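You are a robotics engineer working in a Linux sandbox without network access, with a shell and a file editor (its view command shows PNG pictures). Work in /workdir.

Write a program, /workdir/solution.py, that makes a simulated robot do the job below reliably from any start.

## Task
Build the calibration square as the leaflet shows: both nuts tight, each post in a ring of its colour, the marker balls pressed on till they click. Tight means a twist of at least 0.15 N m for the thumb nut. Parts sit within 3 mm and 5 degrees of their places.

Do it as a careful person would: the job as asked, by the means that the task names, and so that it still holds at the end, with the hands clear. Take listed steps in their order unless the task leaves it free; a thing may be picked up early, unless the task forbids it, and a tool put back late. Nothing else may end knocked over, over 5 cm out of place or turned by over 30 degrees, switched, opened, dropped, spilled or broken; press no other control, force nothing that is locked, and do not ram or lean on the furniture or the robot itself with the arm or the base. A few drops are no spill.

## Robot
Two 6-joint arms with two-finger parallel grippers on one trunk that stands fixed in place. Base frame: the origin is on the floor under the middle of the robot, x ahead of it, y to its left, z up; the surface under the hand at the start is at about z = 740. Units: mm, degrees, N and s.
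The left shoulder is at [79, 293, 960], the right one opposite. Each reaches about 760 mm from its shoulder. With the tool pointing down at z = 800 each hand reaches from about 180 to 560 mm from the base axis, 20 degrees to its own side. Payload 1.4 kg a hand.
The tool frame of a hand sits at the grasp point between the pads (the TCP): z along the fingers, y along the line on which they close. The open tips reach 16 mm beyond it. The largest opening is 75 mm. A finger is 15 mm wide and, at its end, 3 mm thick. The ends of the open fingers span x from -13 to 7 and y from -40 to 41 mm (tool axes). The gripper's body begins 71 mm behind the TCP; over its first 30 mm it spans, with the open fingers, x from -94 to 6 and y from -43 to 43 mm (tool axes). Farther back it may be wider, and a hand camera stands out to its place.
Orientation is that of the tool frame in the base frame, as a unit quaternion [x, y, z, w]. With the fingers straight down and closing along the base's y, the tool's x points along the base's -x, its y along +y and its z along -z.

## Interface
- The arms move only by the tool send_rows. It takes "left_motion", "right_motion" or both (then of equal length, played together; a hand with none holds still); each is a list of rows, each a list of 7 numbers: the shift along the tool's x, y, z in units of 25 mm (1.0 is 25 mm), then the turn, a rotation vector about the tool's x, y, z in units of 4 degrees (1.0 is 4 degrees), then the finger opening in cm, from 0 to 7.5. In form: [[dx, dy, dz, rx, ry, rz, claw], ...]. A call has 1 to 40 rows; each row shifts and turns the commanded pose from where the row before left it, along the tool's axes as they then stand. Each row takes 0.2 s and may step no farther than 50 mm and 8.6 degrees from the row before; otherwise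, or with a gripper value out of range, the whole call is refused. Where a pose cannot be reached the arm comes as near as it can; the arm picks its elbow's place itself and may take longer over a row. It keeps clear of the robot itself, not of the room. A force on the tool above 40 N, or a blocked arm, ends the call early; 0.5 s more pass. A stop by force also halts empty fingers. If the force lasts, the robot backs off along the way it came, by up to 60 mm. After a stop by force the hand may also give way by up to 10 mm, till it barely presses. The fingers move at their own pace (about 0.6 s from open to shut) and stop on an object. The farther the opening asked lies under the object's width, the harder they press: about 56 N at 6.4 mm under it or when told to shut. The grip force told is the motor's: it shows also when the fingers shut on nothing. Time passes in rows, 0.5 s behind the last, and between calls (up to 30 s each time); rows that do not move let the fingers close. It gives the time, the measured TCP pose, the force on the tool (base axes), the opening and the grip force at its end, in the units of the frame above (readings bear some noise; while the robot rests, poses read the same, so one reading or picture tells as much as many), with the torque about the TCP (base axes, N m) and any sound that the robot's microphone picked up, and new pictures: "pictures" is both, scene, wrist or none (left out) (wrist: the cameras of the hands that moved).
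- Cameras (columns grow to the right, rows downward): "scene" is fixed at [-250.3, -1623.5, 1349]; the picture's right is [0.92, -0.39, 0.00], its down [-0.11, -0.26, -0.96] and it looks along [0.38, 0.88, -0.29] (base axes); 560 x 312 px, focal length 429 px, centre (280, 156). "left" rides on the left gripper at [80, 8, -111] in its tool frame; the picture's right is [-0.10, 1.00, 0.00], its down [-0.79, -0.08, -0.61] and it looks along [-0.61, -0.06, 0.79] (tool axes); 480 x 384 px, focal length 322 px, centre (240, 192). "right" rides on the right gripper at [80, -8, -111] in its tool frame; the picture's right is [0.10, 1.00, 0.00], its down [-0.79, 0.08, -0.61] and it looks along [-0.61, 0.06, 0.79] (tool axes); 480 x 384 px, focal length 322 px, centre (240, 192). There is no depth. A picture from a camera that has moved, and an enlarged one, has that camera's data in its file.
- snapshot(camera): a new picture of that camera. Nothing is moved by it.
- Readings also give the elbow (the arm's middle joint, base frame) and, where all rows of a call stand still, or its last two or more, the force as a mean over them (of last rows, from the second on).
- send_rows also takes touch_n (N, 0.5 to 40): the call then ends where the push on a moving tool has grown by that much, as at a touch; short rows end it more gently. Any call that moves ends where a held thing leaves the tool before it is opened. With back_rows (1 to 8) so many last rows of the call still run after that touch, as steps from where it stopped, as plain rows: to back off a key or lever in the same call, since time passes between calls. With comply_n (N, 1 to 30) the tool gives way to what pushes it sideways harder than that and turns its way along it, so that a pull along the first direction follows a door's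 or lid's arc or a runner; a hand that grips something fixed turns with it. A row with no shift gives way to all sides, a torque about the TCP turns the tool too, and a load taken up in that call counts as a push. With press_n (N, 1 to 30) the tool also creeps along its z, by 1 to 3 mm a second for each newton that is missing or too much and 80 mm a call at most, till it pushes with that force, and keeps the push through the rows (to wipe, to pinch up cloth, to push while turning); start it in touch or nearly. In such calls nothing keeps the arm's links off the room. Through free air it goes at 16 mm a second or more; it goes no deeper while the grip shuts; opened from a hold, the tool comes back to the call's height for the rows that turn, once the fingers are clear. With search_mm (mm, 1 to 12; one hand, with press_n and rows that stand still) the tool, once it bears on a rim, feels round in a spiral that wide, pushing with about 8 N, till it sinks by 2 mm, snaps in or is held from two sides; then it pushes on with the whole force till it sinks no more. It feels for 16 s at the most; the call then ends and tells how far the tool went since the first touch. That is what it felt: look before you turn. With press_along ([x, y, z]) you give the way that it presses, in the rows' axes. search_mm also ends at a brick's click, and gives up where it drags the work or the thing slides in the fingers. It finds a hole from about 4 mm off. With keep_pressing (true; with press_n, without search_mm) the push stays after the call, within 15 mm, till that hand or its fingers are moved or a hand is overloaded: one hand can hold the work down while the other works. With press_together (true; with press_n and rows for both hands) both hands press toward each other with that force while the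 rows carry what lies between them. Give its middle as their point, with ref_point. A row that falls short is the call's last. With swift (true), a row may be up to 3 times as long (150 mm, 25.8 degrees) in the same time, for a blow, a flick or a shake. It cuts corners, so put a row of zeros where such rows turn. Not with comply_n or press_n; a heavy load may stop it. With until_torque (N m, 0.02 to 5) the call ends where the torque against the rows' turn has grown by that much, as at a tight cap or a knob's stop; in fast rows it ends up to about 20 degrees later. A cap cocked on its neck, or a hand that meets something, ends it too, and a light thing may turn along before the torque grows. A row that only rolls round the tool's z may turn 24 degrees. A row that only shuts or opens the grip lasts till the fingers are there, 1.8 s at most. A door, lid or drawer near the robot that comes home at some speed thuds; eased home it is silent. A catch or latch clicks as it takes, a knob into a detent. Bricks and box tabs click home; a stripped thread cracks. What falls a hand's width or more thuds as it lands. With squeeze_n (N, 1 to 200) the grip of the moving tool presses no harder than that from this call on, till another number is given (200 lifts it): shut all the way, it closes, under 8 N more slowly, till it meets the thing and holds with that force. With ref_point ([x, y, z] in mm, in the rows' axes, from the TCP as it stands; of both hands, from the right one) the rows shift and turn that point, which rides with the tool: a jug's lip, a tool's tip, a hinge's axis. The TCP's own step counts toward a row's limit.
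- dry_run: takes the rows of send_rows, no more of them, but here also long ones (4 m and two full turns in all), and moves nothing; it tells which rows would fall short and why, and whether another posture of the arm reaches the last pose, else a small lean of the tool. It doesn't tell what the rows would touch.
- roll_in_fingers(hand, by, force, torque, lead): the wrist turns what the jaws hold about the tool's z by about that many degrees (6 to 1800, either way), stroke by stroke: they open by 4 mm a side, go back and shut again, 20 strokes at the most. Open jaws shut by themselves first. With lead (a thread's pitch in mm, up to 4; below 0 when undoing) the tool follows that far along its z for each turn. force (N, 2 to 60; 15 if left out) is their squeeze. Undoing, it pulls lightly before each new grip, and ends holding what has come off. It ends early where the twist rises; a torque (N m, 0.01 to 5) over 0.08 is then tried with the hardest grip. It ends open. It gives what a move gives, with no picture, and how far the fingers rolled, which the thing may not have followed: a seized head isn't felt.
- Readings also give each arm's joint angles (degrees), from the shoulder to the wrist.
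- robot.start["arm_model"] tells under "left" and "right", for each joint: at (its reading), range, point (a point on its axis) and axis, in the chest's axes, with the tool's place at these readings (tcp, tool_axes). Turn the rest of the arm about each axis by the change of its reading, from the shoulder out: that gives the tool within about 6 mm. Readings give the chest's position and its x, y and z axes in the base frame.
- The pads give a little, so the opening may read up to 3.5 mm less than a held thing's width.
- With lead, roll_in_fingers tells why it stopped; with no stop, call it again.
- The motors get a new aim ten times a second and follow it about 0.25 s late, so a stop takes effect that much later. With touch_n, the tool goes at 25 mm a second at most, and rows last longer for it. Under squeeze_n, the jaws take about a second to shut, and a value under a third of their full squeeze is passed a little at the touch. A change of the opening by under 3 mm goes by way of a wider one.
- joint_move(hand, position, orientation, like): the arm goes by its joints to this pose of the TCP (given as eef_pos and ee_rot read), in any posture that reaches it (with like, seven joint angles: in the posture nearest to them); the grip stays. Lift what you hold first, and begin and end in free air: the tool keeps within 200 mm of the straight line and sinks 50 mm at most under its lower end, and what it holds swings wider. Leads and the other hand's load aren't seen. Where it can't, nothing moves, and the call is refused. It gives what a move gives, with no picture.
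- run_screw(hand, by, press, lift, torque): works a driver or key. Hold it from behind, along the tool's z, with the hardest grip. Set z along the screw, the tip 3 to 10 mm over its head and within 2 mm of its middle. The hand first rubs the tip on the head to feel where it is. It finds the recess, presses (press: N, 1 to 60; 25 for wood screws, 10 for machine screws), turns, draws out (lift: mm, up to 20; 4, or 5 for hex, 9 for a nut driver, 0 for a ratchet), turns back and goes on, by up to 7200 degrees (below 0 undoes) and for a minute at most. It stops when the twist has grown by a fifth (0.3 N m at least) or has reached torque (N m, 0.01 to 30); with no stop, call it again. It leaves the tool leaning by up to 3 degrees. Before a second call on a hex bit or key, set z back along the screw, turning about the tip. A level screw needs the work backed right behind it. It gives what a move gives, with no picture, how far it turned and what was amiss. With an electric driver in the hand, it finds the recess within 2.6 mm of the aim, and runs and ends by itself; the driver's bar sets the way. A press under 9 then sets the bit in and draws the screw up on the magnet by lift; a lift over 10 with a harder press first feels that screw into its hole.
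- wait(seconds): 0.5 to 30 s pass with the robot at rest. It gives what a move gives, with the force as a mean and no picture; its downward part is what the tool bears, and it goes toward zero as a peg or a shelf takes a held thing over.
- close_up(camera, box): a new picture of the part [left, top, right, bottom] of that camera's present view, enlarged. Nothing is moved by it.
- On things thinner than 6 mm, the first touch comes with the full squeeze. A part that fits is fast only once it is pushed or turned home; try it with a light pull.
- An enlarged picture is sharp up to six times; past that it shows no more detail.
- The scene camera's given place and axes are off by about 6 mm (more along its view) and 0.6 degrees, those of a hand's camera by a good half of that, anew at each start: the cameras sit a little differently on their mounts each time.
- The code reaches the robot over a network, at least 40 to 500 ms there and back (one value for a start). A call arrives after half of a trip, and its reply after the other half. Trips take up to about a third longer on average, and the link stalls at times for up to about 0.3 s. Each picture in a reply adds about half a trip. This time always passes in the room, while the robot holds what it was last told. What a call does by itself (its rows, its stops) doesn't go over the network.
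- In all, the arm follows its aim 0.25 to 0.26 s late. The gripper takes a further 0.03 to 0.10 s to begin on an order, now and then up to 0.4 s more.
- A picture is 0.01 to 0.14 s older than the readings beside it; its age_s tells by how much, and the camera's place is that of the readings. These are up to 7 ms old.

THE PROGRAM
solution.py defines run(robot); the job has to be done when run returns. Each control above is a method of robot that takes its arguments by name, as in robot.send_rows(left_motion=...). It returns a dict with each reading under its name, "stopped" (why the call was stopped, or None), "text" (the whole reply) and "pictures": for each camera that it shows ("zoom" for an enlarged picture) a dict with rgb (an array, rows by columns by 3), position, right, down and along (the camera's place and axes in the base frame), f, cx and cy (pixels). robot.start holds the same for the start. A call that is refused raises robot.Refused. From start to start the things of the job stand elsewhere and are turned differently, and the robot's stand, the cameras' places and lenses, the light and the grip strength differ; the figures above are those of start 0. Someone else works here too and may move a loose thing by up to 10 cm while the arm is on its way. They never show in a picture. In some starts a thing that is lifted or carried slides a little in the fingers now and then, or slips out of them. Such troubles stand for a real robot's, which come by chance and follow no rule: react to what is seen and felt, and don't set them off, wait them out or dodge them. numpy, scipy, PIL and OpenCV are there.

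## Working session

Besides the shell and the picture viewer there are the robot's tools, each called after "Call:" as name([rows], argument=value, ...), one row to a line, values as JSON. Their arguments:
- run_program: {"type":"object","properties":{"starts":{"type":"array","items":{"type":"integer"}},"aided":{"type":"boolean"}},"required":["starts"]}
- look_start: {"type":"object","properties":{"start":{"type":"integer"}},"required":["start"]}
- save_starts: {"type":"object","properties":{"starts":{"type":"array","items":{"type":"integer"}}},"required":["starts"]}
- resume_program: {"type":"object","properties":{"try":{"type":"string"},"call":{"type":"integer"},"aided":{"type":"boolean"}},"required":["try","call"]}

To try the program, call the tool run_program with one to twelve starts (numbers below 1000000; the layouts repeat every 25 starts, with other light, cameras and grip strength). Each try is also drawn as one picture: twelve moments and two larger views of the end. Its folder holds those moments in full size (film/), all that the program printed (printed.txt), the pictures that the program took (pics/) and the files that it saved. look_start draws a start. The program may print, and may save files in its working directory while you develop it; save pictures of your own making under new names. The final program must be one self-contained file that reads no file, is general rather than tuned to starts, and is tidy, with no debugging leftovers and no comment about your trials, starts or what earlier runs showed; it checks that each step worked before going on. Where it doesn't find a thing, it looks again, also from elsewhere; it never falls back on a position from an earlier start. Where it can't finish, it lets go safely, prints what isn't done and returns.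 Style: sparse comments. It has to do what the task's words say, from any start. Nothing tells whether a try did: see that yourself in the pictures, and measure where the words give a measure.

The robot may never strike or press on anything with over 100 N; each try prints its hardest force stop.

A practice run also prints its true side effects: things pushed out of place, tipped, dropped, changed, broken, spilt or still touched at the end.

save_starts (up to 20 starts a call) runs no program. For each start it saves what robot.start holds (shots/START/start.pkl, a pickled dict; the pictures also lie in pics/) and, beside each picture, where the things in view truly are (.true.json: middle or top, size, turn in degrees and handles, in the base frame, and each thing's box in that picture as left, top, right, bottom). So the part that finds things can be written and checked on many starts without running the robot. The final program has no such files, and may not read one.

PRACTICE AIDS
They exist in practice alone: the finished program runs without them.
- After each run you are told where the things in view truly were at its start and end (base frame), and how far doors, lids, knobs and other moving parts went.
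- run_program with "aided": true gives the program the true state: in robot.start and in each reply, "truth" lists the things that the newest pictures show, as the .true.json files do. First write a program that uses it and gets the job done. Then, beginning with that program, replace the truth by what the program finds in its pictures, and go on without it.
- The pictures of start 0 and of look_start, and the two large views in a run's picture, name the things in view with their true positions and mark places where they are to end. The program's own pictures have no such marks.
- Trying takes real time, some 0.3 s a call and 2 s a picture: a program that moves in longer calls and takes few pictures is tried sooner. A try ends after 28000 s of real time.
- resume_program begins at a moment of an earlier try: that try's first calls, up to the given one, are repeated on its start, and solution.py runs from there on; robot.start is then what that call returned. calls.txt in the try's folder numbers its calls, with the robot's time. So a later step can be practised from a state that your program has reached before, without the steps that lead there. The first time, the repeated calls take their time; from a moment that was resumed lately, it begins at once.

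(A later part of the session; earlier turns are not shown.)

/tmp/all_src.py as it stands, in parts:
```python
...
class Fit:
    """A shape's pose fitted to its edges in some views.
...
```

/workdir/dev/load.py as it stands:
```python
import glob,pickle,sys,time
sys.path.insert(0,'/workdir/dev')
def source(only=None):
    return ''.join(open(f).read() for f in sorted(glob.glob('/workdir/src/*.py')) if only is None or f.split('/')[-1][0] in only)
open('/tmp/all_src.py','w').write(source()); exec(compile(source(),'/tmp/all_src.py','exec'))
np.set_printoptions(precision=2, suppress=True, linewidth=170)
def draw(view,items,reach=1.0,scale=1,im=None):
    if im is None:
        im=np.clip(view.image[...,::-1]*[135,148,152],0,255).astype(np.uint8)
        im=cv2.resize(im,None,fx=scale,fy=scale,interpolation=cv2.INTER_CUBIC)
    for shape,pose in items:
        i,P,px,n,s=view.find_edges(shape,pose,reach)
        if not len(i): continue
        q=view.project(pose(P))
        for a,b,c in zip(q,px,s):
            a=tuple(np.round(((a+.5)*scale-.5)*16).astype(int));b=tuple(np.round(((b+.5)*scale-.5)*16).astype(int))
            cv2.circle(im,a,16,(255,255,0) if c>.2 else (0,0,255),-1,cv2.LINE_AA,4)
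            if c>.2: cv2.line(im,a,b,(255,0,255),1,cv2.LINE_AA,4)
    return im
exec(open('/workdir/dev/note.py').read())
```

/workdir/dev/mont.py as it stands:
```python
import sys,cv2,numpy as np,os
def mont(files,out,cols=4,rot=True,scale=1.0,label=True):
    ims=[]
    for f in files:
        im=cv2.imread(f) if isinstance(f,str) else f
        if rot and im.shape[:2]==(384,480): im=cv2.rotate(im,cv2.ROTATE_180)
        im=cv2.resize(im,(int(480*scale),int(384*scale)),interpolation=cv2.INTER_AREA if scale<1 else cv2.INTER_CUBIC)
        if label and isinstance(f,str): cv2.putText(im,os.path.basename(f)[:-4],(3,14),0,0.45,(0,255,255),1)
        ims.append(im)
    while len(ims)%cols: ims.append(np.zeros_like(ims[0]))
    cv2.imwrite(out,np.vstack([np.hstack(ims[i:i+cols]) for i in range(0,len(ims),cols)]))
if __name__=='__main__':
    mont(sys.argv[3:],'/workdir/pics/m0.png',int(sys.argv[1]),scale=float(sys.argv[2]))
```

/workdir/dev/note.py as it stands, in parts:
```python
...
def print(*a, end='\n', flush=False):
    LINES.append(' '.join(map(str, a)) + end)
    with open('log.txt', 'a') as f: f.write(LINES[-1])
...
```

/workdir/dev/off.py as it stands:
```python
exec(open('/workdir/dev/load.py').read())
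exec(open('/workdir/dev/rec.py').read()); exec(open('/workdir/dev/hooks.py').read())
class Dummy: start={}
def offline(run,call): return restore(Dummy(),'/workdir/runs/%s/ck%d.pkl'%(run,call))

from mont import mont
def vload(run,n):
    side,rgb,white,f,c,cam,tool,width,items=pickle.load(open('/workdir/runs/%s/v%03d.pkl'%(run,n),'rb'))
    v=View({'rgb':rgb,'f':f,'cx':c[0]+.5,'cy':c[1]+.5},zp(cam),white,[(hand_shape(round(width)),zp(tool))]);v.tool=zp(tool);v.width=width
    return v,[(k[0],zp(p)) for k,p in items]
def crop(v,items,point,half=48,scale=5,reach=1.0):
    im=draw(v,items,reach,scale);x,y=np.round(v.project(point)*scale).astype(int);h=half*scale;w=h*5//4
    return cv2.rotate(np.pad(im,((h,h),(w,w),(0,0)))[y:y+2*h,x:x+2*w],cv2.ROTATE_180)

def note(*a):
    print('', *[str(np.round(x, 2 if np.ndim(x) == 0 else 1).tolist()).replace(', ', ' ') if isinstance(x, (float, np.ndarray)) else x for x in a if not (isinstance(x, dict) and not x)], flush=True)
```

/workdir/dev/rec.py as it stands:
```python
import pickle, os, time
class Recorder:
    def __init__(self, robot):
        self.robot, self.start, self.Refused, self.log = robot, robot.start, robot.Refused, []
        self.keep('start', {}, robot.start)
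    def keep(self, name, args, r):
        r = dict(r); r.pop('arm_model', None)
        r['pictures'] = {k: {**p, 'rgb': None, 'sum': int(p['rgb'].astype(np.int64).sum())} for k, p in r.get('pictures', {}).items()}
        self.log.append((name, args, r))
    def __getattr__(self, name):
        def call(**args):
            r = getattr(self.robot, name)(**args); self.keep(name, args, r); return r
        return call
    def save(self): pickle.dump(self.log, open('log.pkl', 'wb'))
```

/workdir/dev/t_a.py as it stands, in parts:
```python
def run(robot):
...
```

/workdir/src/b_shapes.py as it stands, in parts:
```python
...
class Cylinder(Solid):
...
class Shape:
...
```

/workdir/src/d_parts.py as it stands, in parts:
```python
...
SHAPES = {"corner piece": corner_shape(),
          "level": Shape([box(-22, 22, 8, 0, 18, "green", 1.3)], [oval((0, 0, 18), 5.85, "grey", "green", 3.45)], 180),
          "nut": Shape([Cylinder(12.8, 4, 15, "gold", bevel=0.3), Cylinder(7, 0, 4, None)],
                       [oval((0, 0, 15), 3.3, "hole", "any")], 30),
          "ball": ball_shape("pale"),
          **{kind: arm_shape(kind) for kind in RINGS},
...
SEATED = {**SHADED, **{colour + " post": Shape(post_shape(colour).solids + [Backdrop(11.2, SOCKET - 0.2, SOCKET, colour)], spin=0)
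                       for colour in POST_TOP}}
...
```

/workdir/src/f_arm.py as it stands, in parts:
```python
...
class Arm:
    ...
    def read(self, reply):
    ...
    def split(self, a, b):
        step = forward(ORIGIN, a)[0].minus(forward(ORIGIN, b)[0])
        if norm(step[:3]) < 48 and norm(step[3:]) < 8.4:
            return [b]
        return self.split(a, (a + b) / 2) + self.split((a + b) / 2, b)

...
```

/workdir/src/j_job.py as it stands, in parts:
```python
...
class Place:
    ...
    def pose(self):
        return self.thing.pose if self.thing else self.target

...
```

Call:
run_program(starts=[0,2,3,4])

```text
start 0: the program ran to its end; ended at 3252 s after 1089 calls; force stops 0; side effects: none; picture: runs/033_start0/film.png
truly, at the start (base frame, mm): corner piece middle [492.0, 277.0, 756.0], turned 17.0 degrees; long arm middle [500.0, 22.0, 750.0], turned -102.0 degrees; short arm middle [341.0, -32.0, 750.0], turned 16.0 degrees; spirit level middle [265.0, 81.0, 749.0], turned 169.0 degrees; spirit level middle [393.0, 75.0, 749.0], turned 126.0 degrees; tall gold post middle [517.0, -332.0, 786.0], turned -92.0 degrees; short red post middle [277.0, -243.0, 759.0], turned -102.0 degrees; medium blue post middle [471.0, -376.0, 775.0], turned -92.0 degrees; short red post middle [462.0, -218.0, 759.0], turned 11.0 degrees; tall gold post middle [516.0, -377.0, 786.0], turned -92.0 degrees; thumb nut middle [356.0, 304.0, 747.0], turned -133.0 degrees; thumb nut middle [337.0, 100.0, 747.0], turned -24.0 degrees; marker ball middle [342.0, -501.0, 754.0], turned 94.0 degrees; marker ball middle [531.0, -142.0, 754.0], turned 34.0 degrees; marker ball middle [304.0, -189.0, 754.0], turned -112.0 degrees; marker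 ball middle [493.0, -454.0, 754.0], turned 28.0 degrees
truly, at the end (base frame, mm): corner piece middle [304.0, 108.0, 756.0], turned -63.0 degrees; long arm middle [334.0, -8.0, 750.0], turned -62.0 degrees; short arm middle [370.0, 173.0, 750.0], turned 28.0 degrees; spirit level middle [336.0, -11.0, 762.0], turned 117.0 degrees; tall gold post middle [267.0, 120.0, 789.0], turned -32.0 degrees; marker ball middle [360.0, -57.0, 814.0], turned 151.0 degrees; marker ball middle [384.0, -102.0, 796.0], turned -97.0 degrees; blue data lead middle [298.0, -555.0, 743.0]; blue plug middle [405.0, -529.0, 747.0], turned -90.0 degrees; blue plug middle [405.0, -581.0, 747.0], turned -90.0 degrees; yellow sync lead middle [298.0, -655.0, 743.0]; marker holder middle [445.0, -329.0, 749.0], turned -92.0 degrees; yellow plug middle [405.0, -629.0, 747.0], turned -90.0 degrees; aerial middle [505.0, 585.0, 788.0], turned 0.0 degrees; yellow plug middle [405.0, -681.0, 747.0], turned -90.0 degrees; dongle holder middle [505.0, 612.0, 749.0], turned -90.0 degrees
moves 20 aside 1 descents 21 | take off level | take off red post | take off blue post | take off red post | take off blue post | take off gold post | take off gold post | TROUBLE: cannot find a ball | TROUBLE: cannot find a ball | TROUBLE: cannot find a red post | TROUBLE: cannot find a ball | TROUBLE: cannot find a ball | TROUBLE: cannot find a level | TROUBLE: cannot find a blue post | TROUBLE: cannot find a red post | RESULT False ['level not in place', 'red post not in place', 'blue post not in place', 'red post not in place'

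start 2: the program ran to its end; ended at 497 s after 204 calls; force stops 0; side effects: none; picture: runs/033_start2/film.png
truly, at the start (base frame, mm): corner piece middle [384.0, -66.0, 756.0], turned -171.0 degrees; long arm middle [565.0, -157.0, 750.0], turned -77.0 degrees; short arm middle [420.0, 51.0, 750.0], turned -160.0 degrees; spirit level middle [556.0, 84.0, 749.0], turned -72.0 degrees; spirit level middle [457.0, 276.0, 749.0], turned 94.0 degrees; tall gold post middle [612.0, -400.0, 786.0], turned -88.0 degrees; short red post middle [609.0, -534.0, 759.0], turned 78.0 degrees; medium blue post middle [569.0, -446.0, 775.0], turned -88.0 degrees; short red post middle [473.0, -166.0, 759.0], turned -55.0 degrees; medium blue post middle [611.0, -355.0, 775.0], turned -88.0 degrees; tall gold post middle [614.0, -445.0, 786.0], turned -88.0 degrees; thumb nut middle [647.0, 228.0, 747.0], turned -35.0 degrees; thumb nut middle [645.0, 132.0, 747.0], turned -46.0 degrees; marker ball middle [359.0, -208.0, 754.0], turned 52.0 degrees; marker ball middle [542.0, -509.0, 754.0], turned -160.0 degrees; marker ball middle [482.0, -296.0, 754.0], turned 106.0 degrees
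truly, at the end (base frame, mm): corner piece middle [348.0, -70.0, 756.0], turned 0.0 degrees; long arm middle [464.0, -96.0, 750.0], turned 1.0 degrees; short arm middle [320.0, 18.0, 750.0], turned 90.0 degrees; spirit level middle [556.0, 84.0, 749.0], turned -72.0 degrees; spirit level middle [457.0, 276.0, 749.0], turned 94.0 degrees; tall gold post middle [612.0, -400.0, 786.0], turned -88.0 degrees; short red post middle [609.0, -534.0, 759.0], turned 78.0 degrees; medium blue post middle [569.0, -446.0, 775.0], turned -88.0 degrees; short red post middle [473.0, -166.0, 759.0], turned -55.0 degrees; medium blue post middle [611.0, -355.0, 775.0], turned -88.0 degrees; tall gold post middle [614.0, -445.0, 786.0], turned -88.0 degrees; thumb nut middle [320.0, -46.0, 772.0], turned 76.0 degrees; thumb nut middle [373.0, -98.0, 773.0], turned -140.0 degrees; marker ball middle [359.0, -208.0, 754.0], turned 52.0 degrees; marker ball middle [542.0, -509.0, 754.0], turned -160.0 degrees; marker ball middle [482.0, -296.0, 754.0], turned 106.0 degrees
^^^^^^^^^^^^^^^^^^^^^^
  File "solution.py", line 1348, in travel
    self.park(other)
    ~~~~~~~~~^^^^^^^
  File "solution.py", line 1343, in park
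    self.travel(arm, self.parking(arm))
    ~~~~~~~~~~~^^^^^^^^^^^^^^^^^^^^^^^^
  File "solution.py", line 1348, in travel
    self.park(other)
    ~~~~~~~~~^^^^^^^
  File "solution.py", line 1342, in park
    if np.abs(arm.aim - self.parking(arm)).max() > 1:
                        ~~~~~~~~~~~~^^^^^
RecursionError: maximum recursion depth exceeded

moves 8 aside 2 descents 10 | TROUBLE: the nut is not where it should be | TROUBLE: the nut is not where it should be

start 3: the program ran to its end; ended at 1571 s after 456 calls; force stops 0; side effects: none; picture: runs/033_start3/film.png
truly, at the start (base frame, mm): corner piece middle [308.0, 61.0, 756.0], turned -170.0 degrees; long arm middle [436.0, 38.0, 750.0], turned -108.0 degrees; short arm middle [339.0, 224.0, 750.0], turned 4.0 degrees; spirit level middle [329.0, 278.0, 749.0], turned -14.0 degrees; spirit level middle [356.0, 363.0, 749.0], turned -163.0 degrees; tall gold post middle [526.0, -263.0, 786.0], turned -89.0 degrees; short red post middle [222.0, -136.0, 759.0], turned -112.0 degrees; medium blue post middle [482.0, -309.0, 775.0], turned -89.0 degrees; short red post middle [635.0, -344.0, 759.0], turned 61.0 degrees; medium blue post middle [525.0, -218.0, 775.0], turned -89.0 degrees; tall gold post middle [527.0, -308.0, 786.0], turned -89.0 degrees; thumb nut middle [220.0, 346.0, 747.0], turned -167.0 degrees; thumb nut middle [533.0, 159.0, 747.0], turned 14.0 degrees; marker ball middle [545.0, -104.0, 754.0], turned -56.0 degrees; marker ball middle [600.0, -253.0, 754.0], turned 138.0 degrees; marker ball middle [496.0, -143.0, 754.0], turned 41.0 degrees
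truly, at the end (base frame, mm): corner piece middle [248.0, -27.0, 756.0], turned 180.0 degrees; long arm middle [276.0, -143.0, 750.0], turned -90.0 degrees; short arm middle [392.0, 2.0, 750.0], turned 0.0 degrees; spirit level middle [329.0, 278.0, 749.0], turned -14.0 degrees; spirit level middle [356.0, 363.0, 749.0], turned -163.0 degrees; tall gold post middle [526.0, -263.0, 786.0], turned -89.0 degrees; short red post middle [222.0, -136.0, 759.0], turned -112.0 degrees; medium blue post middle [482.0, -309.0, 775.0], turned -89.0 degrees; short red post middle [635.0, -344.0, 759.0], turned 61.0 degrees; medium blue post middle [525.0, -218.0, 775.0], turned -89.0 degrees; tall gold post middle [527.0, -308.0, 786.0], turned -89.0 degrees; thumb nut middle [329.0, 1.0, 767.0], turned 114.0 degrees; thumb nut middle [275.0, -51.0, 773.0], turned -82.0 degrees; marker ball middle [545.0, -104.0, 754.0], turned -56.0 degrees; marker ball middle [600.0, -253.0, 754.0], turned 138.0 degrees; marker ball middle [496.0, -143.0, 754.0], turned 41.0 degrees
moves 6 aside 0 descents 6 | TROUBLE: out of reach | take off nut | TROUBLE: cannot find a nut | TROUBLE: cannot find a nut | TROUBLE: cannot find a nut | TROUBLE: cannot find a nut | TROUBLE: cannot find a nut | TROUBLE: cannot find a nut | TROUBLE: cannot find a nut | TROUBLE: cannot find a nut | RESULT False ['nut not tight', 'nut not in place', 'level not in place', 'level not in place', 'red post not i

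start 4: the program ran to its end; ended at 2865 s after 1073 calls; force stops 0; side effects: none; picture: runs/033_start4/film.png
truly, at the start (base frame, mm): corner piece middle [377.0, 9.0, 756.0], turned 109.0 degrees; long arm middle [560.0, -12.0, 750.0], turned -109.0 degrees; short arm middle [364.0, 200.0, 750.0], turned -172.0 degrees; spirit level middle [309.0, 116.0, 749.0], turned -121.0 degrees; spirit level middle [532.0, 162.0, 749.0], turned -111.0 degrees; tall gold post middle [592.0, -288.0, 786.0], turned -88.0 degrees; medium blue post middle [549.0, -335.0, 775.0], turned -88.0 degrees; short red post middle [454.0, -350.0, 767.0], turned -144.0 degrees; medium blue post middle [590.0, -243.0, 775.0], turned -88.0 degrees; tall gold post middle [594.0, -333.0, 786.0], turned -88.0 degrees; thumb nut middle [607.0, 295.0, 747.0], turned 137.0 degrees; thumb nut middle [297.0, 310.0, 747.0], turned -82.0 degrees; marker ball middle [523.0, -403.0, 754.0], turned 61.0 degrees; marker ball middle [349.0, -189.0, 754.0], turned 20.0 degrees; marker ball middle [431.0, -215.0, 751.0], turned 166.0 degrees; marker ball middle [415.0, -91.0, 754.0], turned -81.0 degrees
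truly, at the end (base frame, mm): corner piece middle [311.0, -92.0, 756.0], turned -62.0 degrees; long arm middle [343.0, -206.0, 750.0], turned -61.0 degrees; short arm middle [375.0, -25.0, 750.0], turned 29.0 degrees; spirit level middle [344.0, -209.0, 762.0], turned 119.0 degrees; spirit level middle [400.0, -11.0, 762.0], turned -151.0 degrees; tall gold post middle [273.0, -80.0, 789.0], turned -28.0 degrees; short red post middle [394.0, -299.0, 768.0], turned 60.0 degrees; medium blue post middle [418.0, -181.0, 769.0], turned 8.0 degrees; short red post middle [319.0, -164.0, 768.0], turned -105.0 degrees; medium blue post middle [356.0, -35.0, 777.0], turned -45.0 degrees; tall gold post middle [445.0, 13.0, 788.0], turned -71.0 degrees; thumb nut middle [298.0, -126.0, 767.0], turned 44.0 degrees; thumb nut middle [319.0, -56.0, 767.0], turned 179.0 degrees; marker ball middle [273.0, -80.0, 836.0], turned 141.0 degrees; marker ball middle [445.0, 13.0, 836.0], turned 135.0 degrees; marker ball middle [394.0, -299.0, 796.0], turned -110.0 degrees
moves 26 aside 1 descents 33 | TROUBLE: cannot see the long arm in the fingers | TROUBLE: the nut is not where it should be | TROUBLE: the nut is not where it should be | TROUBLE: the blue post is not where it should be | TROUBLE: cannot see the ball in the fingers | TROUBLE: the blue post is not where it should be | TROUBLE: the short arm is not where it should be | TROUBLE: the blue post is not where it should be | take off blue post | TROUBLE: cannot find a blue post | TROUBLE: the long arm is not where it should be | take off long arm | TROUBLE: cannot find a long arm | TROUBLE: cannot find a ball | TROUBLE: cannot find a red post | TROUBLE: cannot find a ball | RESULT False ['long arm not in place', 'nut not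 in place', 'level not in place', 'red post not in place', 'blu
```

```bash
cd /workdir; sed -n '/ck.*MOVE nut/,$p' runs/033_start0/log.txt | cut -c1-170 | sed -n '1,75p'
```

```text
[v12][ck101 267s] MOVE nut left place [340.4 102.5 740.0] [315.3 146.0 765.5] 0.01 0.0
[v13] seen [0.9 -0.3 -0.0 -0.0 -0.0 0.0] 0.87 68
 closed 23.0 [-1.2 -0.3 0.7] lifted [-0.3 -0.2 -1.7]
[ck106 278s] grip [0.1 0.1 0.2 0.0 -0.2 0.0] 0.79 38
 flat short arm [-0.3 -0.2 -0.2 -0.0 -0.0 -0.1] 0.9 426
[v14]   hover 4 [-0.1 -0.3 -1.1]
 0.0,-0.3,4.1 -0.2,-0.3,0.3 -0.1,-0.2,0.2   sunk [-0.2 -0.2 0.3] [-1.1 0.0 4.8]
 flat short arm [-0.2 -0.1 0.4 0.0 -0.0 -0.1] 0.89 441
 sits nut [-0.3 -0.3 0.4 0.3 -0.4 0.0] 0.77 60
[v15][ck119 302s] MOVE nut left place [359.0 307.4 740.0] [294.5 73.5 765.5] 0.01 0.0
[v16] seen [1.0 -0.2 -0.0 -0.0 -0.0 0.0] 0.76 59
 closed 24.0 [0.1 -0.6 -1.1] lifted [-0.4 -0.3 -2.5]
[ck124 313s] grip [0.1 0.2 0.2 0.0 -0.1 -0.0] 0.83 40
 flat long arm [1.1 0.7 -0.3 0.0 0.0 -0.0] 0.83 284
[v17]   hover 1 [0.3 -0.1 0.5]
 0.2,0.1,3.2 0.3,-0.1,-0.5 0.2,-0.1,-0.7   sunk [-0.0 0.2 -0.1] [-0.7 -0.7 6.7]
 flat long arm [-0.2 -0.4 -0.1 0.0 -0.0 0.0] 0.84 432
 sits nut [0.3 -0.0 0.2 -0.9 -0.2 0.0] 0.78 61
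[v18][ck134 332s] nut [-1.5 -0.3 -0.1] 0.82
-0.5,-0.8,4.9(0.68) -0.4,-0.3,4.2(0.65) -0.7,-0.3,3.4(0.72) -0.1,0.7,2.8(0.79) -0.7,0.1,2.0(0.67) -1.1,0.2,1.4(0.71) -0.6,0.2,0.7(0.79) [ck194 483s] nut [0.1 1.4 -0.0] 0.
   again [-1.2 1.1 0.1]
   again [-0.5 0.8 1.5]
-0.3,-0.3,4.6(0.72) -0.3,-0.1,3.9(0.79) -1.1,-0.8,3.2(0.85) -1.1,-0.7,2.4(0.79) -1.1,-0.3,1.6(0.76) -1.8,-0.6,0.9(0.77) [ck250 619s] flat corner piece [-0.8 0.1 0.0 -0.0 
 flat corner piece [-0.3 -0.0 0.1 -0.0 -0.0 0.0] 0.89 125
 flat long arm [0.8 1.1 -0.7 0.0 0.0 0.3] 0.91 298
 flat long arm [0.7 0.9 0.0 -0.0 -0.0 0.2] 0.73 165
 skew [0.3 0.2 -0.3] [0.1 0.1]
 nut [-0.2 -1.2 -0.0] 0.83
   again [-0.0 1.4 1.8]
   again [-1.3 1.1 -0.5]
-0.9,-0.5,0.3(0.76) -0.8,-0.4,-0.4(0.79) -1.1,-0.2,-1.0(0.86)  twists [0.0 0.0 0.1 0.0 0.1 0.1 0.1 0.1 0.1 0.1 0.2 0.3 0.5]
0.0,-1.0,-1.5(0.71) [ck328 750s] flat corner piece [1.7 0.7 0.1 -0.0 -0.0 -2.0] 0.91 106
 flat corner piece [-0.9 -0.2 0.1 -0.0 -0.0 -0.3] 0.88 124
 flat short arm [-2.1 1.9 -0.1 -0.0 -0.0 2.2] 0.83 174
 flat short arm [-2.0 2.8 0.2 0.0 -0.0 2.6] 0.84 397
 skew [0.2 -0.2 0.0] [2.2 2.5]
   again [0.9 1.1 0.7]
 pinched [1.1 0.1 -0.6] 31.8
 flat corner piece [-0.9 -0.9 0.1 -0.0 0.0 -0.2] 0.89 101
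 flat corner piece [0.7 -0.5 0.0 -0.0 -0.0 0.3] 0.91 82
 flat short arm [1.3 -2.0 -0.0 -0.0 -0.0 -1.9] 0.66 52
 flat short arm [1.6 -2.6 0.0 -0.0 0.0 -2.1] 0.62 125
 skew [0.2 -0.0 0.0] [0.4 0.3]
 nut [2.3 0.3 0.0] 0.87
0.5,-0.1,-0.0(0.79) -0.6,-0.5,-0.8(0.73)  twists [0.0 0.0 0.1 0.1 0.1 0.2 0.2 0.4]
0.7,0.1,-0.9(0.85) [ck395 878s] MOVE level left place [396.2 77.9 740.0] [338.1 -9.4 753.0] 0.02 0.0
[v19] seen [0.8 0.1 -0.0 0.0 0.0 -0.0] 0.96 96
 closed 15.0 [0.2 1.1 0.9] lifted [0.8 -0.3 -2.6]
[ck400 889s] grip [0.1 0.1 -0.1 -0.0 0.3 0.6] 1.0 72
 flat long arm [1.5 0.0 -0.4 0.0 0.0 0.5] 0.86 219
[v20]   hover 1 [0.0 -0.4 0.7]
 0.1,-0.1,5.7 0.1,-0.1,0.0 0.0,-0.1,-0.3   sunk [0.1 0.0 -0.0] [-0.3 -0.7 3.3]
 flat long arm [-0.5 -0.7 0.4 -0.0 -0.0 0.0] 0.88 339
 sits level [0.1 0.3 0.3 0.0 0.2 -0.8] 1.0 90
[v21][ck410 906s] MOVE level left place [298.7 239.2 740.0] [397.7 188.7 753.0] 0.07 0.0
[v22] seen [0.3 -0.1 -0.0 -0.0 0.0 -0.1] 1.0 100
 closed 14.9 [0.9 0.2 0.1] lifted [-0.4 -0.0 -0.9]
[ck415 918s] grip [0.2 0.3 0.0 0.0 0.2 0.1] 1.0 72
 flat short arm [1.2 1.0 0.1 0.0 -0.0 -0.4] 0.94 212
[v23]   hover 5 [0.3 -0.2 -0.1]
 -0.8,0.1,4.5 -0.2,-0.3,-0.2 -0.1,-0.3,-0.5   sunk [-0.0 0.1 0.1] [-0.4 0.1 5.4]
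 flat short arm [-0.3 -0.1 0.6 0.0 -0.0 -0.0] 0.93 320
 sits level [-0.1 -0.4 0.4 -0.4 -0.2 0.1] 1.0 90
[v24][ck429 945s] MOVE blue post right place [522.6 -285.2 747.5] [362.8 -55.4 749.0] 0.32 0.0
[v25] seen [0.4 -0.2 0.1 -0.0 -0.0 0.0] 0.83 86
 closed 11.4 [-0.4 0.5 0.4] lifted [-2.1 -0.7 -5.3]
[ck435 962s] grip [-0.2 -0.2 0.1 -0.0 -0.4 -0.0] 0.75 12
 flat long arm [0.2 0.1 -0.1 0.1 -0.0 0.5] 0.86 331
[v26]   hover 4 [-0.6 -0.4 -1.1]
 0.3,-0.2,8.0 0.3,0.4,2.2 0.4,0.8,0.6   sunk [0.1 -0.0 0.2] [1.6 0.4 4.1]
 flat long arm [-0.0 -0.0 0.2 0.1 -0.0 -0.1] 0.82 346
 sits blue post [-0.1 0.4 0.6 0.1 0.6 0.0] 0.98 53
[v27][ck448 989s] MOVE gold post right place [519.2 -375.2 747.5] [269.5 121.5 749.0] 0.47 12.0
[v28] seen [-0.9 0.3 -0.0 -0.0 0.0 0.0] 0.93 107
 closed 11.5 [1.1 -0.7 0.6] lifted [-1.5 -1.3 -2.7]
```

```bash
cd /workdir; grep -n "MOVE ball" runs/033_start0/log.txt | tail -1; tac runs/033_start0/log.txt | sed '/MOVE ball/q' | tac | cut -c1-150 | head -70
```

```text
216:[v58][ck644 1455s] MOVE ball left place [307.7 -187.3 740.0] [354.8 166.2 799.0] 0.51 12.0
[v58][ck644 1455s] MOVE ball left place [307.7 -187.3 740.0] [354.8 166.2 799.0] 0.51 12.0
[v59] seen [1.2 -0.3 -0.0 0.0 0.0 0.0] 0.83 63
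 closed 19.1 [0.9 0.4 0.8] lifted [-1.6 1.7 -3.9]
[ck649 1471s] grip [-0.1 0.2 0.0 0.0 -0.2 0.0] 0.87 47
 flat short arm [-0.5 -0.1 0.0 -0.0 -0.0 0.1] 0.79 250
 post [0.2 0.1 0.0 0.0 -0.0 0.0] 0.96 24
[v60]   hover 2 [0.1 0.5 -0.3]
 -0.1,0.4,4.8 HEARD snap
 0.3,0.1,1.5 0.1,-0.5,1.1 flat short arm [0.1 -1.0 0.4 -0.0 -0.0 -0.2] 0.75 239
 sits ball [0.4 0.2 0.6 -0.0 0.1 -0.0] 0.95 61
[v61][ck660 1495s] flat corner piece [-0.5 0.4 0.0 -0.0 -0.0 0.2] 1.0 77
 flat corner piece [-0.4 1.4 0.1 -0.0 -0.0 0.2] 1.0 93
 flat corner piece [0.0 0.0 0.0 -0.0 -0.0 0.0] 1.0 78
 flat corner piece [-0.4 1.4 0.1 -0.0 -0.0 0.2] 1.0 93
 flat long arm [1.2 0.2 -0.2 0.0 0.0 0.6] 0.71 148
 flat long arm [0.5 -0.5 -0.0 0.0 -0.0 0.2] 0.66 67
 skew [0.5 -0.0 -0.1] [0.7 0.3]
 flat corner piece [-0.0 0.0 0.0 -0.0 -0.0 0.0] 1.0 78
 flat corner piece [-0.4 1.4 0.1 -0.0 -0.0 0.2] 1.0 93
 flat short arm [0.5 0.3 -0.1 -0.0 -0.0 0.1] 0.83 242
 flat short arm [0.7 0.2 -0.0 0.0 0.0 -0.1] 0.79 192
 skew [0.6 -0.0 -0.1] [0.4 0.2]
 flat long arm [0.6 -0.1 -0.1 0.0 0.0 0.2] 0.71 149
 flat long arm [-0.7 0.8 0.0 0.0 0.0 -0.3] 0.75 62
 sits nut [-0.2 0.3 1.4 -0.4 -0.3 0.0] 0.78 122
 flat short arm [0.7 0.4 0.2 -0.0 -0.0 -0.1] 0.83 242
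 flat short arm [-0.2 1.7 0.1 0.0 -0.0 -0.1] 0.77 186
 sits nut [-0.3 -0.5 -0.0 -1.2 -2.2 0.0] 0.95 92
 flat long arm [-0.1 -0.3 0.2 0.0 -0.0 -0.1] 0.81 224
 flat long arm [0.4 -0.9 0.2 -0.0 -0.0 0.0] 0.77 144
 sits level [-0.3 0.9 -2.2 -0.0 0.1 -0.8] 0.9 115
 flat short arm [0.8 1.6 0.7 -0.0 -0.0 0.0] 0.66 258
 flat short arm [0.1 -1.1 0.8 -0.0 -0.0 -0.1] 0.81 242
 sits level [-1.7 -0.4 -3.3 1.1 -0.6 0.0] 1.0 133
 flat short arm [0.1 -0.2 1.3 -0.0 -0.0 -0.3] 0.91 298
 flat short arm [1.2 -0.7 0.7 0.0 -0.0 0.0] 0.73 213
 flat short arm [2.6 0.2 0.5 0.0 0.0 0.0] 0.72 201
 flat short arm [0.7 -0.0 1.4 0.0 -0.0 0.1] 0.76 211
 sits level [-1.2 -1.5 -8.2 0.2 -0.1 -0.1] 0.56 91
[v62][v63][v64][v65] take off level
 flat long arm [0.2 -2.8 0.4 0.0 0.0 0.5] 0.73 149
 no flat long arm 0.52 39
 no flat long arm 0.46 121
 no flat long arm 0.47 96
 sits red post [0.0 0.0 0.0 0.0 0.0 0.0] 0.0 0
 flat long arm [1.7 -1.0 0.2 0.0 -0.0 -0.2] 0.78 144
 no flat long arm 0.52 69
 sits red post [0.0 0.0 0.0 0.0 0.0 0.0] 0.0 0
 sits red post [0.0 0.0 0.0 0.0 0.0 0.0] 0.0 0
 take off red post
 no flat long arm 0.52 106
 no flat long arm 0.56 89
 sits blue post [0.0 0.0 0.0 0.0 0.0 0.0] 0.0 0
 no flat long arm 0.41 71
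 no flat long arm 0.54 73
 sits blue post [0.0 0.0 0.0 0.0 0.0 0.0] 0.0 0
 sits blue post [0.0 0.0 0.0 0.0 0.0 0.0] 0.0 0
 take off blue post
 no flat long arm 0.41 71
 no flat long arm 0.54 73
 sits red post [0.0 0.0 0.0 0.0 0.0 0.0] 0.0 0
 no flat long arm 0.31 102
 no flat long arm 0.35 80
 sits red post [0.0 0.0 0.0 0.0 0.0 0.0] 0.0 0
 sits red post [0.0 0.0 0.0 0.0 0.0 0.0] 0.0 0
 take off red post
 no flat short arm 0.55 140
 no flat short arm 0.38 64
 no flat short arm 0.42 140
 no flat short arm 0.27 71
```

```bash
cd /workdir/runs/033_start0; python /workdir/dev/mont.py 2 0.65 v062.jpg v063.jpg v064.jpg v065.jpg; cd ..; for s in 2 3; do echo == $s; grep -B7 -A3 -m2 TROUBLE 033_start$s/log.txt | cut -c1-200; done
```

```text
== 2
 closed 31.6 [0.7 -0.0 -1.0] lifted [-1.1 -0.4 -4.0]
[ck111 287s] grip [0.2 0.2 0.4 0.0 0.5 -0.1] 0.89 306
 flat corner piece [-0.3 0.1 0.0 -0.0 0.0 -0.5] 0.89 179
[v14]   hover 3 [0.3 0.7 0.4]
 -0.3,0.1,18.7 0.1,0.2,11.6 0.3,-0.1,4.4 0.2,-0.1,0.1 0.3,-0.0,-0.3   sunk [0.0 0.2 -0.2] [0.2 -0.4 1.7]
 left at [0.8 -1.0 0.5 -0.1 -0.1 -0.3] 0.92 444
[v15][ck126 316s] MOVE nut left place [638.2 227.4 740.0] [312.3 -47.1 765.5] 1.04 24.0
[v16] TROUBLE: the nut is not where it should be
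 found nut [572.9 239.4 740.0] 1.48 0.0 2
[ck134 333s] MOVE nut left place [572.9 239.4 740.0] [312.3 -47.1 765.5] 0.18 0.0
[v17] seen [0.3 1.0 -0.0 -0.0 -0.0 0.0] 0.76 59
--
[ck172 423s] grip [1.0 0.0 0.7 0.0 -0.3 -0.0] 0.78 39
 flat long arm [-1.1 2.2 -0.0 0.0 0.0 0.2] 0.82 98
[v24]   hover 1 [0.4 0.3 0.5]
 0.1,-0.1,4.3 1.0,0.0,-1.2 1.1,0.4,-1.7   sunk [0.1 -0.0 0.1] [0.1 0.2 5.2]
 flat long arm [0.5 -0.7 0.2 0.0 0.0 -0.2] 0.81 84
 sits nut [0.2 -0.4 0.1 -0.2 -0.1 0.0] 0.68 53
[v25][ck182 443s] nut [-0.3 -0.8 -0.0] 0.64
0.1,-0.1,5.6(0.50) -0.3,-0.0,4.9(0.45) [v26] TROUBLE: the nut is not where it should be
Traceback (most recent call last):
  File "solution.py", line 2215, in run
    done = job.build(move and (move, place))
== 3
 flat long arm [-1.0 -1.1 0.3 0.0 -0.0 -0.3] 0.81 93
 sits nut [-0.4 -0.2 -0.3 -0.7 0.1 0.0] 0.81 63
[v12][ck93 245s] MOVE nut left place [214.5 345.1 740.0] [323.1 -1.9 765.5] 0.3 12.0
[v13] seen [1.2 0.3 0.0 0.0 -0.0 0.0] 0.73 57
 closed 23.4 [1.8 0.6 1.0] lifted [0.7 -0.2 -0.2]
[ck98 259s] grip [-4.4 -0.4 3.9 -0.0 -16.7 -0.0] 0.87 46
 flat short arm [-0.4 2.6 -0.1 0.0 0.1 0.1] 0.95 392
[v14] TROUBLE: out of reach
   hover 1 [1.2 -1.3 0.8]
 2.4,-1.1,7.4 1.2,-0.2,1.2 2.1,-0.4,-3.7 2.2,-0.7,-5.5 left at [-4.9 -2.3 0.0 0.0 -0.1 0.0] 0.62 48
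[v15][ck113 291s] MOVE nut left place [357.2 76.6 740.0] [322.7 0.6 765.5] 0.02 0.0
--
 sits nut [1.3 -0.1 -4.8 0.3 -0.9 0.0] 0.79 107
 flat short arm [0.2 1.8 0.2 0.0 -0.0 -0.1] 0.85 412
 flat short arm [-0.1 -2.0 -0.3 -0.0 0.0 0.1] 0.91 464
 flat short arm [-0.4 -2.2 0.1 -0.0 0.0 0.1] 0.81 168
 flat short arm [0.3 -1.5 0.1 -0.0 0.0 0.1] 0.86 101
 sits nut [1.3 -0.1 -4.8 -0.6 -0.9 0.0] 0.77 203
[v19][v20][v21][v22] take off nut
 TROUBLE: cannot find a nut
 TROUBLE: cannot find a nut
 TROUBLE: cannot find a nut
 TROUBLE: cannot find a nut
```

View /workdir/pics/m0.png

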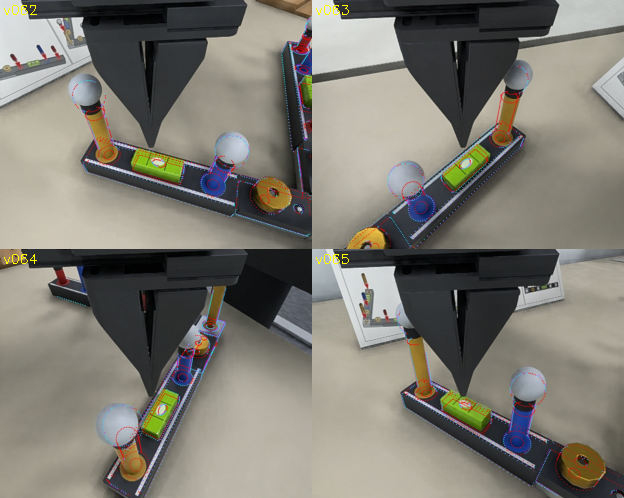

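```bash
cd /workdir/runs; sed -n '/ck113/,/take off/p' 033_start3/log.txt | cut -c1-260 | head -32; echo ==== 4; grep -B5 -A4 "TROUBLE" 033_start4/log.txt | cut -c1-190 | head -100
```

```text
[v15][ck113 291s] MOVE nut left place [357.2 76.6 740.0] [322.7 0.6 765.5] 0.02 0.0
[v16] seen [0.4 0.5 -0.0 -0.0 -0.0 0.0] 0.65 51
 closed 24.7 [0.3 0.5 0.2] lifted [-2.0 1.6 -2.8]
[ck118 303s] grip [0.1 0.1 0.2 -0.0 -0.1 -0.0] 0.9 45
 flat short arm [0.3 -1.0 -0.6 -0.0 0.1 0.0] 0.91 457
[v17]   hover 1 [-0.4 0.3 0.1]
 0.8,0.1,4.2 1.1,0.1,-2.6 1.1,-0.2,-5.3   sunk [-0.0 -0.2 -0.2] [0.0 -0.8 3.7]
 flat short arm [-0.5 -0.5 0.3 -0.0 0.0 -0.1] 0.91 435
 sits nut [0.9 0.7 -3.0 -0.3 -0.0 0.0] 0.68 53
[v18] flat short arm [0.6 0.6 0.0 -0.0 0.0 0.1] 0.86 439
 flat short arm [0.2 1.7 -0.3 0.0 0.0 -0.0] 0.82 429
 sits nut [1.3 -0.1 -4.8 0.3 -0.9 0.0] 0.79 107
 flat short arm [0.2 1.8 0.2 0.0 -0.0 -0.1] 0.85 412
 flat short arm [-0.1 -2.0 -0.3 -0.0 0.0 0.1] 0.91 464
 flat short arm [-0.4 -2.2 0.1 -0.0 0.0 0.1] 0.81 168
 flat short arm [0.3 -1.5 0.1 -0.0 0.0 0.1] 0.86 101
 sits nut [1.3 -0.1 -4.8 -0.6 -0.9 0.0] 0.77 203
[v19][v20][v21][v22] take off nut
==== 4
 left at [0.3 -0.1 0.0 -0.1 -0.1 0.0] 0.89 75
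[v12][ck111 291s] MOVE long arm right place [607.2 124.5 740.0] [270.1 -81.9 740.0] 1.84 36.0
[v13] seen [-1.3 -0.4 0.0 -0.1 0.0 -0.1] 0.96 332
 closed 31.7 [-2.3 0.3 -0.9] lifted [0.7 -0.5 -3.3]
[ck116 305s] grip [1.7 -0.6 5.2 -0.0 -6.7 -0.6] 0.37 139
[v14] TROUBLE: cannot see the long arm in the fingers
   hover 0 [0.6 0.0 7.5]
 0.9,0.4,14.0 1.5,1.0,9.3 1.5,1.1,5.2 1.7,1.4,1.1 1.7,1.6,-0.7 left at [2.2 -0.1 0.8 -0.1 0.3 0.2] 0.98 355
[v15][ck131 335s] MOVE long arm right place [507.9 133.7 740.0] [270.1 -81.9 740.0] 0.47 12.0
[v16] seen [-0.1 1.9 0.1 0.0 -0.0 0.2] 0.97 327
--
[v23]   hover 6 [-0.2 0.3 0.6]
 0.2,-0.2,4.2 -0.2,-0.1,1.2 -0.3,-0.1,1.0   sunk [-0.0 0.3 -0.1] [-0.1 -1.5 3.8]
 flat short arm [-0.4 -0.4 0.7 -0.0 0.0 -0.1] 0.95 377
 sits nut [-0.1 -0.3 0.2 -0.5 -0.5 0.0] 0.88 69
[v24][ck186 457s] nut [-0.7 1.2 -0.0] 0.69
1.1,-0.6,4.9(0.51) 0.8,-0.5,4.2(0.49) [v25] TROUBLE: the nut is not where it should be
 flat long arm [0.3 0.7 0.1 0.0 -0.0 -0.1] 0.72 139
 flat long arm [0.3 0.8 -0.1 0.0 -0.0 0.2] 0.74 284
 sits nut [0.1 0.4 0.8 -0.2 0.6 0.0] 0.82 127
[ck211 523s] nut [-2.4 0.4 0.0] 0.67
0.6,-0.5,5.0(0.50) 0.9,-0.9,4.2(0.50) 0.5,-0.7,3.4(0.50) 0.9,-0.9,2.7(0.58) 0.8,-0.8,1.9(0.58) 0.7,-0.9,1.2(0.51) [ck263 654s] nut [-0.5 0.7 -0.1] 0.65
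0.8,-1.1,4.1(0.53) 0.3,-1.1,3.3(0.55) 0.2,-1.1,2.6(0.47) [v26] TROUBLE: the nut is not where it should be
 flat long arm [-0.3 0.8 0.1 0.0 -0.0 -0.0] 0.71 141
 flat long arm [0.1 -0.3 -0.1 0.0 -0.0 0.0] 0.77 291
 sits nut [-0.3 -0.0 0.5 -0.1 0.6 0.0] 0.79 123
[ck295 729s] nut [-0.3 -0.4 -0.1] 0.76
--
[v34]   hover 0 [0.4 0.2 -0.7]
 1.5,0.1,7.5 1.4,0.0,1.8 2.1,-0.4,-0.8   sunk [-0.1 -0.6 -0.3] [-2.7 -0.8 9.5]
 flat long arm [0.6 -0.7 -0.0 0.0 0.0 -0.2] 0.81 173
 sits red post [0.2 -0.1 1.0 -0.8 0.1 0.0] 0.98 39
[v35][ck494 1135s] MOVE blue post right place [589.9 -242.1 747.5] [367.8 -256.3 749.0] 0.75 12.0
[v36] TROUBLE: the blue post is not where it should be
 found blue post [590.8 -241.7 747.5] 1.49 0.0 2
[ck501 1152s] MOVE blue post right place [590.8 -241.7 747.5] [354.2 -35.5 749.0] 0.83 24.0
[v37] seen [-1.2 -0.1 0.3 0.0 0.0 0.0] 0.99 100
 closed 11.7 [-0.3 0.7 0.8] lifted [-1.9 -1.1 -4.7]
--
[v64]   hover 1 [0.2 -0.2 -0.5]
 0.2,0.0,3.6 0.6,0.3,-2.2 3.0,2.6,-2.7  pushed 8 [-3.4 -3.3 -12.5] [-0.1 0.1 6.4]
  pushed 12 [-34.8 -27.9 -52.4] [0.2 0.5 5.4]
  pushed 16 [-37.7 -29.6 -55.4] [1.2 0.4 15.5]
 grip [-0.1 0.1 -0.0 -0.0 -0.0 0.0] 0.44 27
[v65] TROUBLE: cannot see the ball in the fingers
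   hover 0 [-1.1 -2.2 -1.3]
 -2.0,-3.3,2.1 -1.1,-1.5,-1.5 0.3,-0.0,-1.7 left at [0.6 0.4 1.2 0.0 -0.0 0.0] 0.35 31
[v66] found ball [316.8 37.8 746.9] 21.22 78.0 2
[ck681 1540s] MOVE ball right place [404.9 -133.9 740.0] [349.8 -39.7 799.0] 0.01 0.0
[v67] seen [0.4 0.0 0.0 0.0 0.0 0.0] 0.93 79
 closed 18.9 [0.1 0.1 1.7] lifted [-2.2 -1.2 -3.7]
[ck686 1552s] grip [0.1 -0.3 0.2 -0.0 -0.3 -0.0] 0.88 56
 flat short arm [-3.4 1.0 -0.1 -0.0 -0.0 -1.1] 0.65 129
 post [0.8 -0.5 0.0 0.0 0.0 0.0] 0.0 0
 TROUBLE: the blue post is not where it should be
   hover 0 [-1.1 -0.3 -1.3]
 -0.8,-0.3,4.9 -0.3,0.2,-0.3 -0.2,0.2,-0.7 left at [0.6 0.0 -0.1 -0.2 -0.0 0.0] 0.92 77
[v68] flat short arm [9.4 5.1 0.0 0.0 -0.0 0.1] 0.66 233
 flat short arm [0.5 0.7 0.3 0.0 0.0 -0.0] 0.81 243
--
[v71][ck718 1616s] MOVE ball left place [316.8 37.8 746.9] [444.7 14.3 821.0] 1.36 24.0
[v72] seen [0.2 -0.1 0.0 0.0 0.0 -0.1] 0.92 80
 closed 19.0 [0.5 -0.1 1.9] lifted [-1.4 0.2 -2.6]
[ck724 1633s] grip [0.3 -0.1 0.2 0.1 0.0 -0.1] 0.86 54
 no flat short arm 0.0 0
 TROUBLE: the short arm is not where it should be
   hover 1 [0.8 -1.7 0.6]
 0.3,-1.5,6.7 -0.5,-0.8,0.4 0.8,-0.7,-3.3 3.2,-1.8,-3.8 left at [-0.7 0.5 -2.3 0.1 -0.0 0.0] 0.91 80
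[v73] flat corner piece [-1.3 -0.4 0.0 -0.0 -0.0 -0.1] 0.95 53
 flat corner piece [0.9 -0.8 0.0 -0.0 -0.0 0.4] 0.98 56
--
[v79]   hover 6 [-1.2 -0.5 0.2]
 -2.0,0.2,6.1 -1.9,0.1,5.9  pushed 8 [-2.1 0.2 5.3] [-0.6 0.4 6.4]
 grip [-0.0 0.0 0.0 0.0 -0.1 0.0] 0.92 58
 flat long arm [0.8 -0.5 1.1 0.0 -0.0 0.4] 0.82 256
 post [0.0 -0.0 0.0 0.0 0.0 0.0] 0.0 0
 TROUBLE: the blue post is not where it should be
   hover 0 [-1.0 -0.3 -1.0]
 -0.2,0.1,5.3 -0.2,0.1,-0.1 -0.2,0.1,-0.6 left at [0.5 -0.4 -0.0 0.0 0.1 0.0] 0.9 75
[v80] flat long arm [2.9 -0.4 0.5 0.0 -0.0 0.8] 0.72 207
 no flat long arm 0.5 105
--
 no flat long arm 0.42 88
 no flat long arm 0.43 90
 no flat long arm 0.42 88
 sits blue post [0.0 -0.0 0.0 0.0 0.0 0.0] 0.0 0
[v81][v82][v83][v84] take off blue post
 TROUBLE: cannot find a blue post
 found blue post [369.9 -253.1 747.5] 19.96 0.0 12
[ck866 2040s] MOVE blue post right place [369.9 -253.1 747.5] [363.8 -254.5 748.7] 0.44 0.0
[v85] seen [1.4 -1.1 -0.0 -0.0 -0.0 0.0] 0.7 55
 closed 11.6 [1.4 -0.3 1.0] lifted [-1.2 -0.1 -2.0]
[ck871 2052s] grip [-0.2 -0.2 -0.1 0.0 0.0 0.0] 0.51 20
 no flat long arm 0.53 139
 TROUBLE: the long arm is not where it should be
   hover 0 [-0.6 -0.5 -0.2]
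 -0.7,0.1,5.5 0.0,0.2,-0.2 -0.1,0.2,-2.0 left at [-0.5 -0.3 -0.1 -0.1 0.6 0.0] 0.98 101
[v86] no flat corner piece 0.46 46
 flat corner piece [-2.3 2.3 0.1 0.0 0.0 -0.6] 0.64 76
--
```

```bash
cd /workdir/dev; export OMP_NUM_THREADS=1; cat > lv.py <<'E'
import sys
exec(open('/workdir/dev/off.py').read())
ims=[]
half=int(sys.argv[1])
for a in sys.argv[2:]:
    run,n,*kind=a.split(':');n=int(n)
    v,items=vload(run,n)
    k,p=[i for i in items if not kind or i[0].startswith(kind[0])][0]
    im=crop(v,[(SEATED[k],p)],p(SHAPES[k].middle),half=half,scale=max(1,160//half))
    f='/tmp/%s_%d.png'%(run[9:],n);cv2.imwrite(f,im);ims.append(f)
mont(ims,'/workdir/pics/m0.png',3,False,0.9)
E
python lv.py 40 033_start3:16 033_start3:17 033_start3:18 033_start2:26 033_start4:25 033_start4:26 && echo ok
```

```text
ok
```

View /workdir/pics/m0.png

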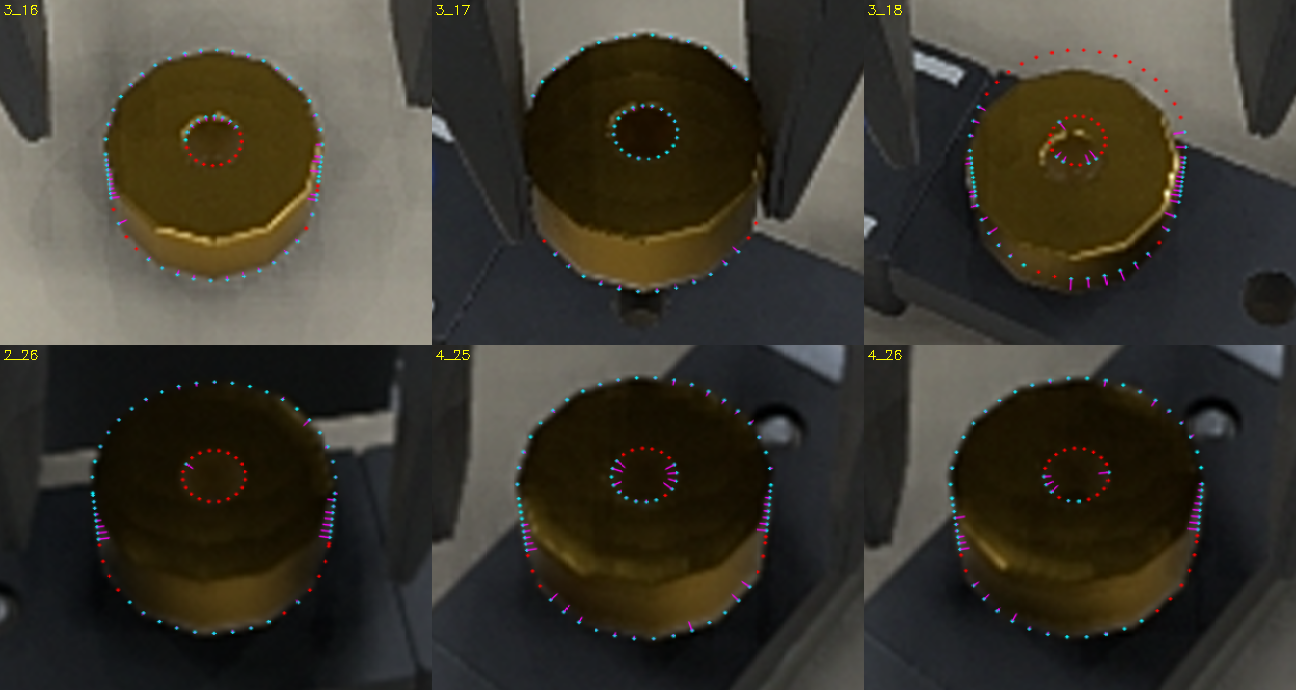

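```bash
cd /workdir/dev; export OMP_NUM_THREADS=1; cat > nt.py <<'E'
exec(open('/workdir/dev/off.py').read())
import glob
cands={'now':SHAPES['nut']}
for col in('gold','gilt'):
  for r in (12.8,12.55):
    cands[col+str(r)]=Shape([Cylinder(r,4,15,col,bevel=.3),Cylinder(7,0,4,None)],spin=30)
print(list(cands))
for run in ('033_start0','033_start2','033_start3','033_start4'):
  for f in sorted(glob.glob('/workdir/runs/%s/v0[0-3]*.pkl'%run)):
    n=int(f[-7:-4]);v,items=vload(run,n)
    if items and items[0][0]=='nut':
        p=items[0][1]
        fs=[Fit([v],s,p,[2,2,.7,.2,.2,1],3) for s in cands.values()]
        print(run[4:],n,round(p.p[2]),' '.join('%.2f/%d'%(x.support,x.count) for x in fs),(fs[-1].pose.p-fs[0].pose.p).round(1))
E
python nt.py; grep -n "pictures\|wrist" /workdir/runs/033_start3/calls.txt | sed -n '1,2p' | cut -c1-200; sed -n '119,132p' /workdir/runs/033_start3/calls.txt | cut -c1-100
```

```text
119 304.9 s send_rows
120 307.3 s send_rows
121 309.9 s send_rows
122 312.3 s send_rows
123 313.7 s send_rows
124 315.1 s send_rows
125 316.5 s send_rows
126 317.5 s send_rows
127 318.7 s send_rows
128 320.9 s send_rows
129 322.2 s send_rows
130 326.7 s send_rows
131 331.5 s send_rows
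132 332.8 s send_rows
```

```bash
cd /workdir/dev; export OMP_NUM_THREADS=1; python nt.py 2>&1 | tail -30; ls /workdir/runs/033_start0 | grep -c pkl
```

```text
113
```

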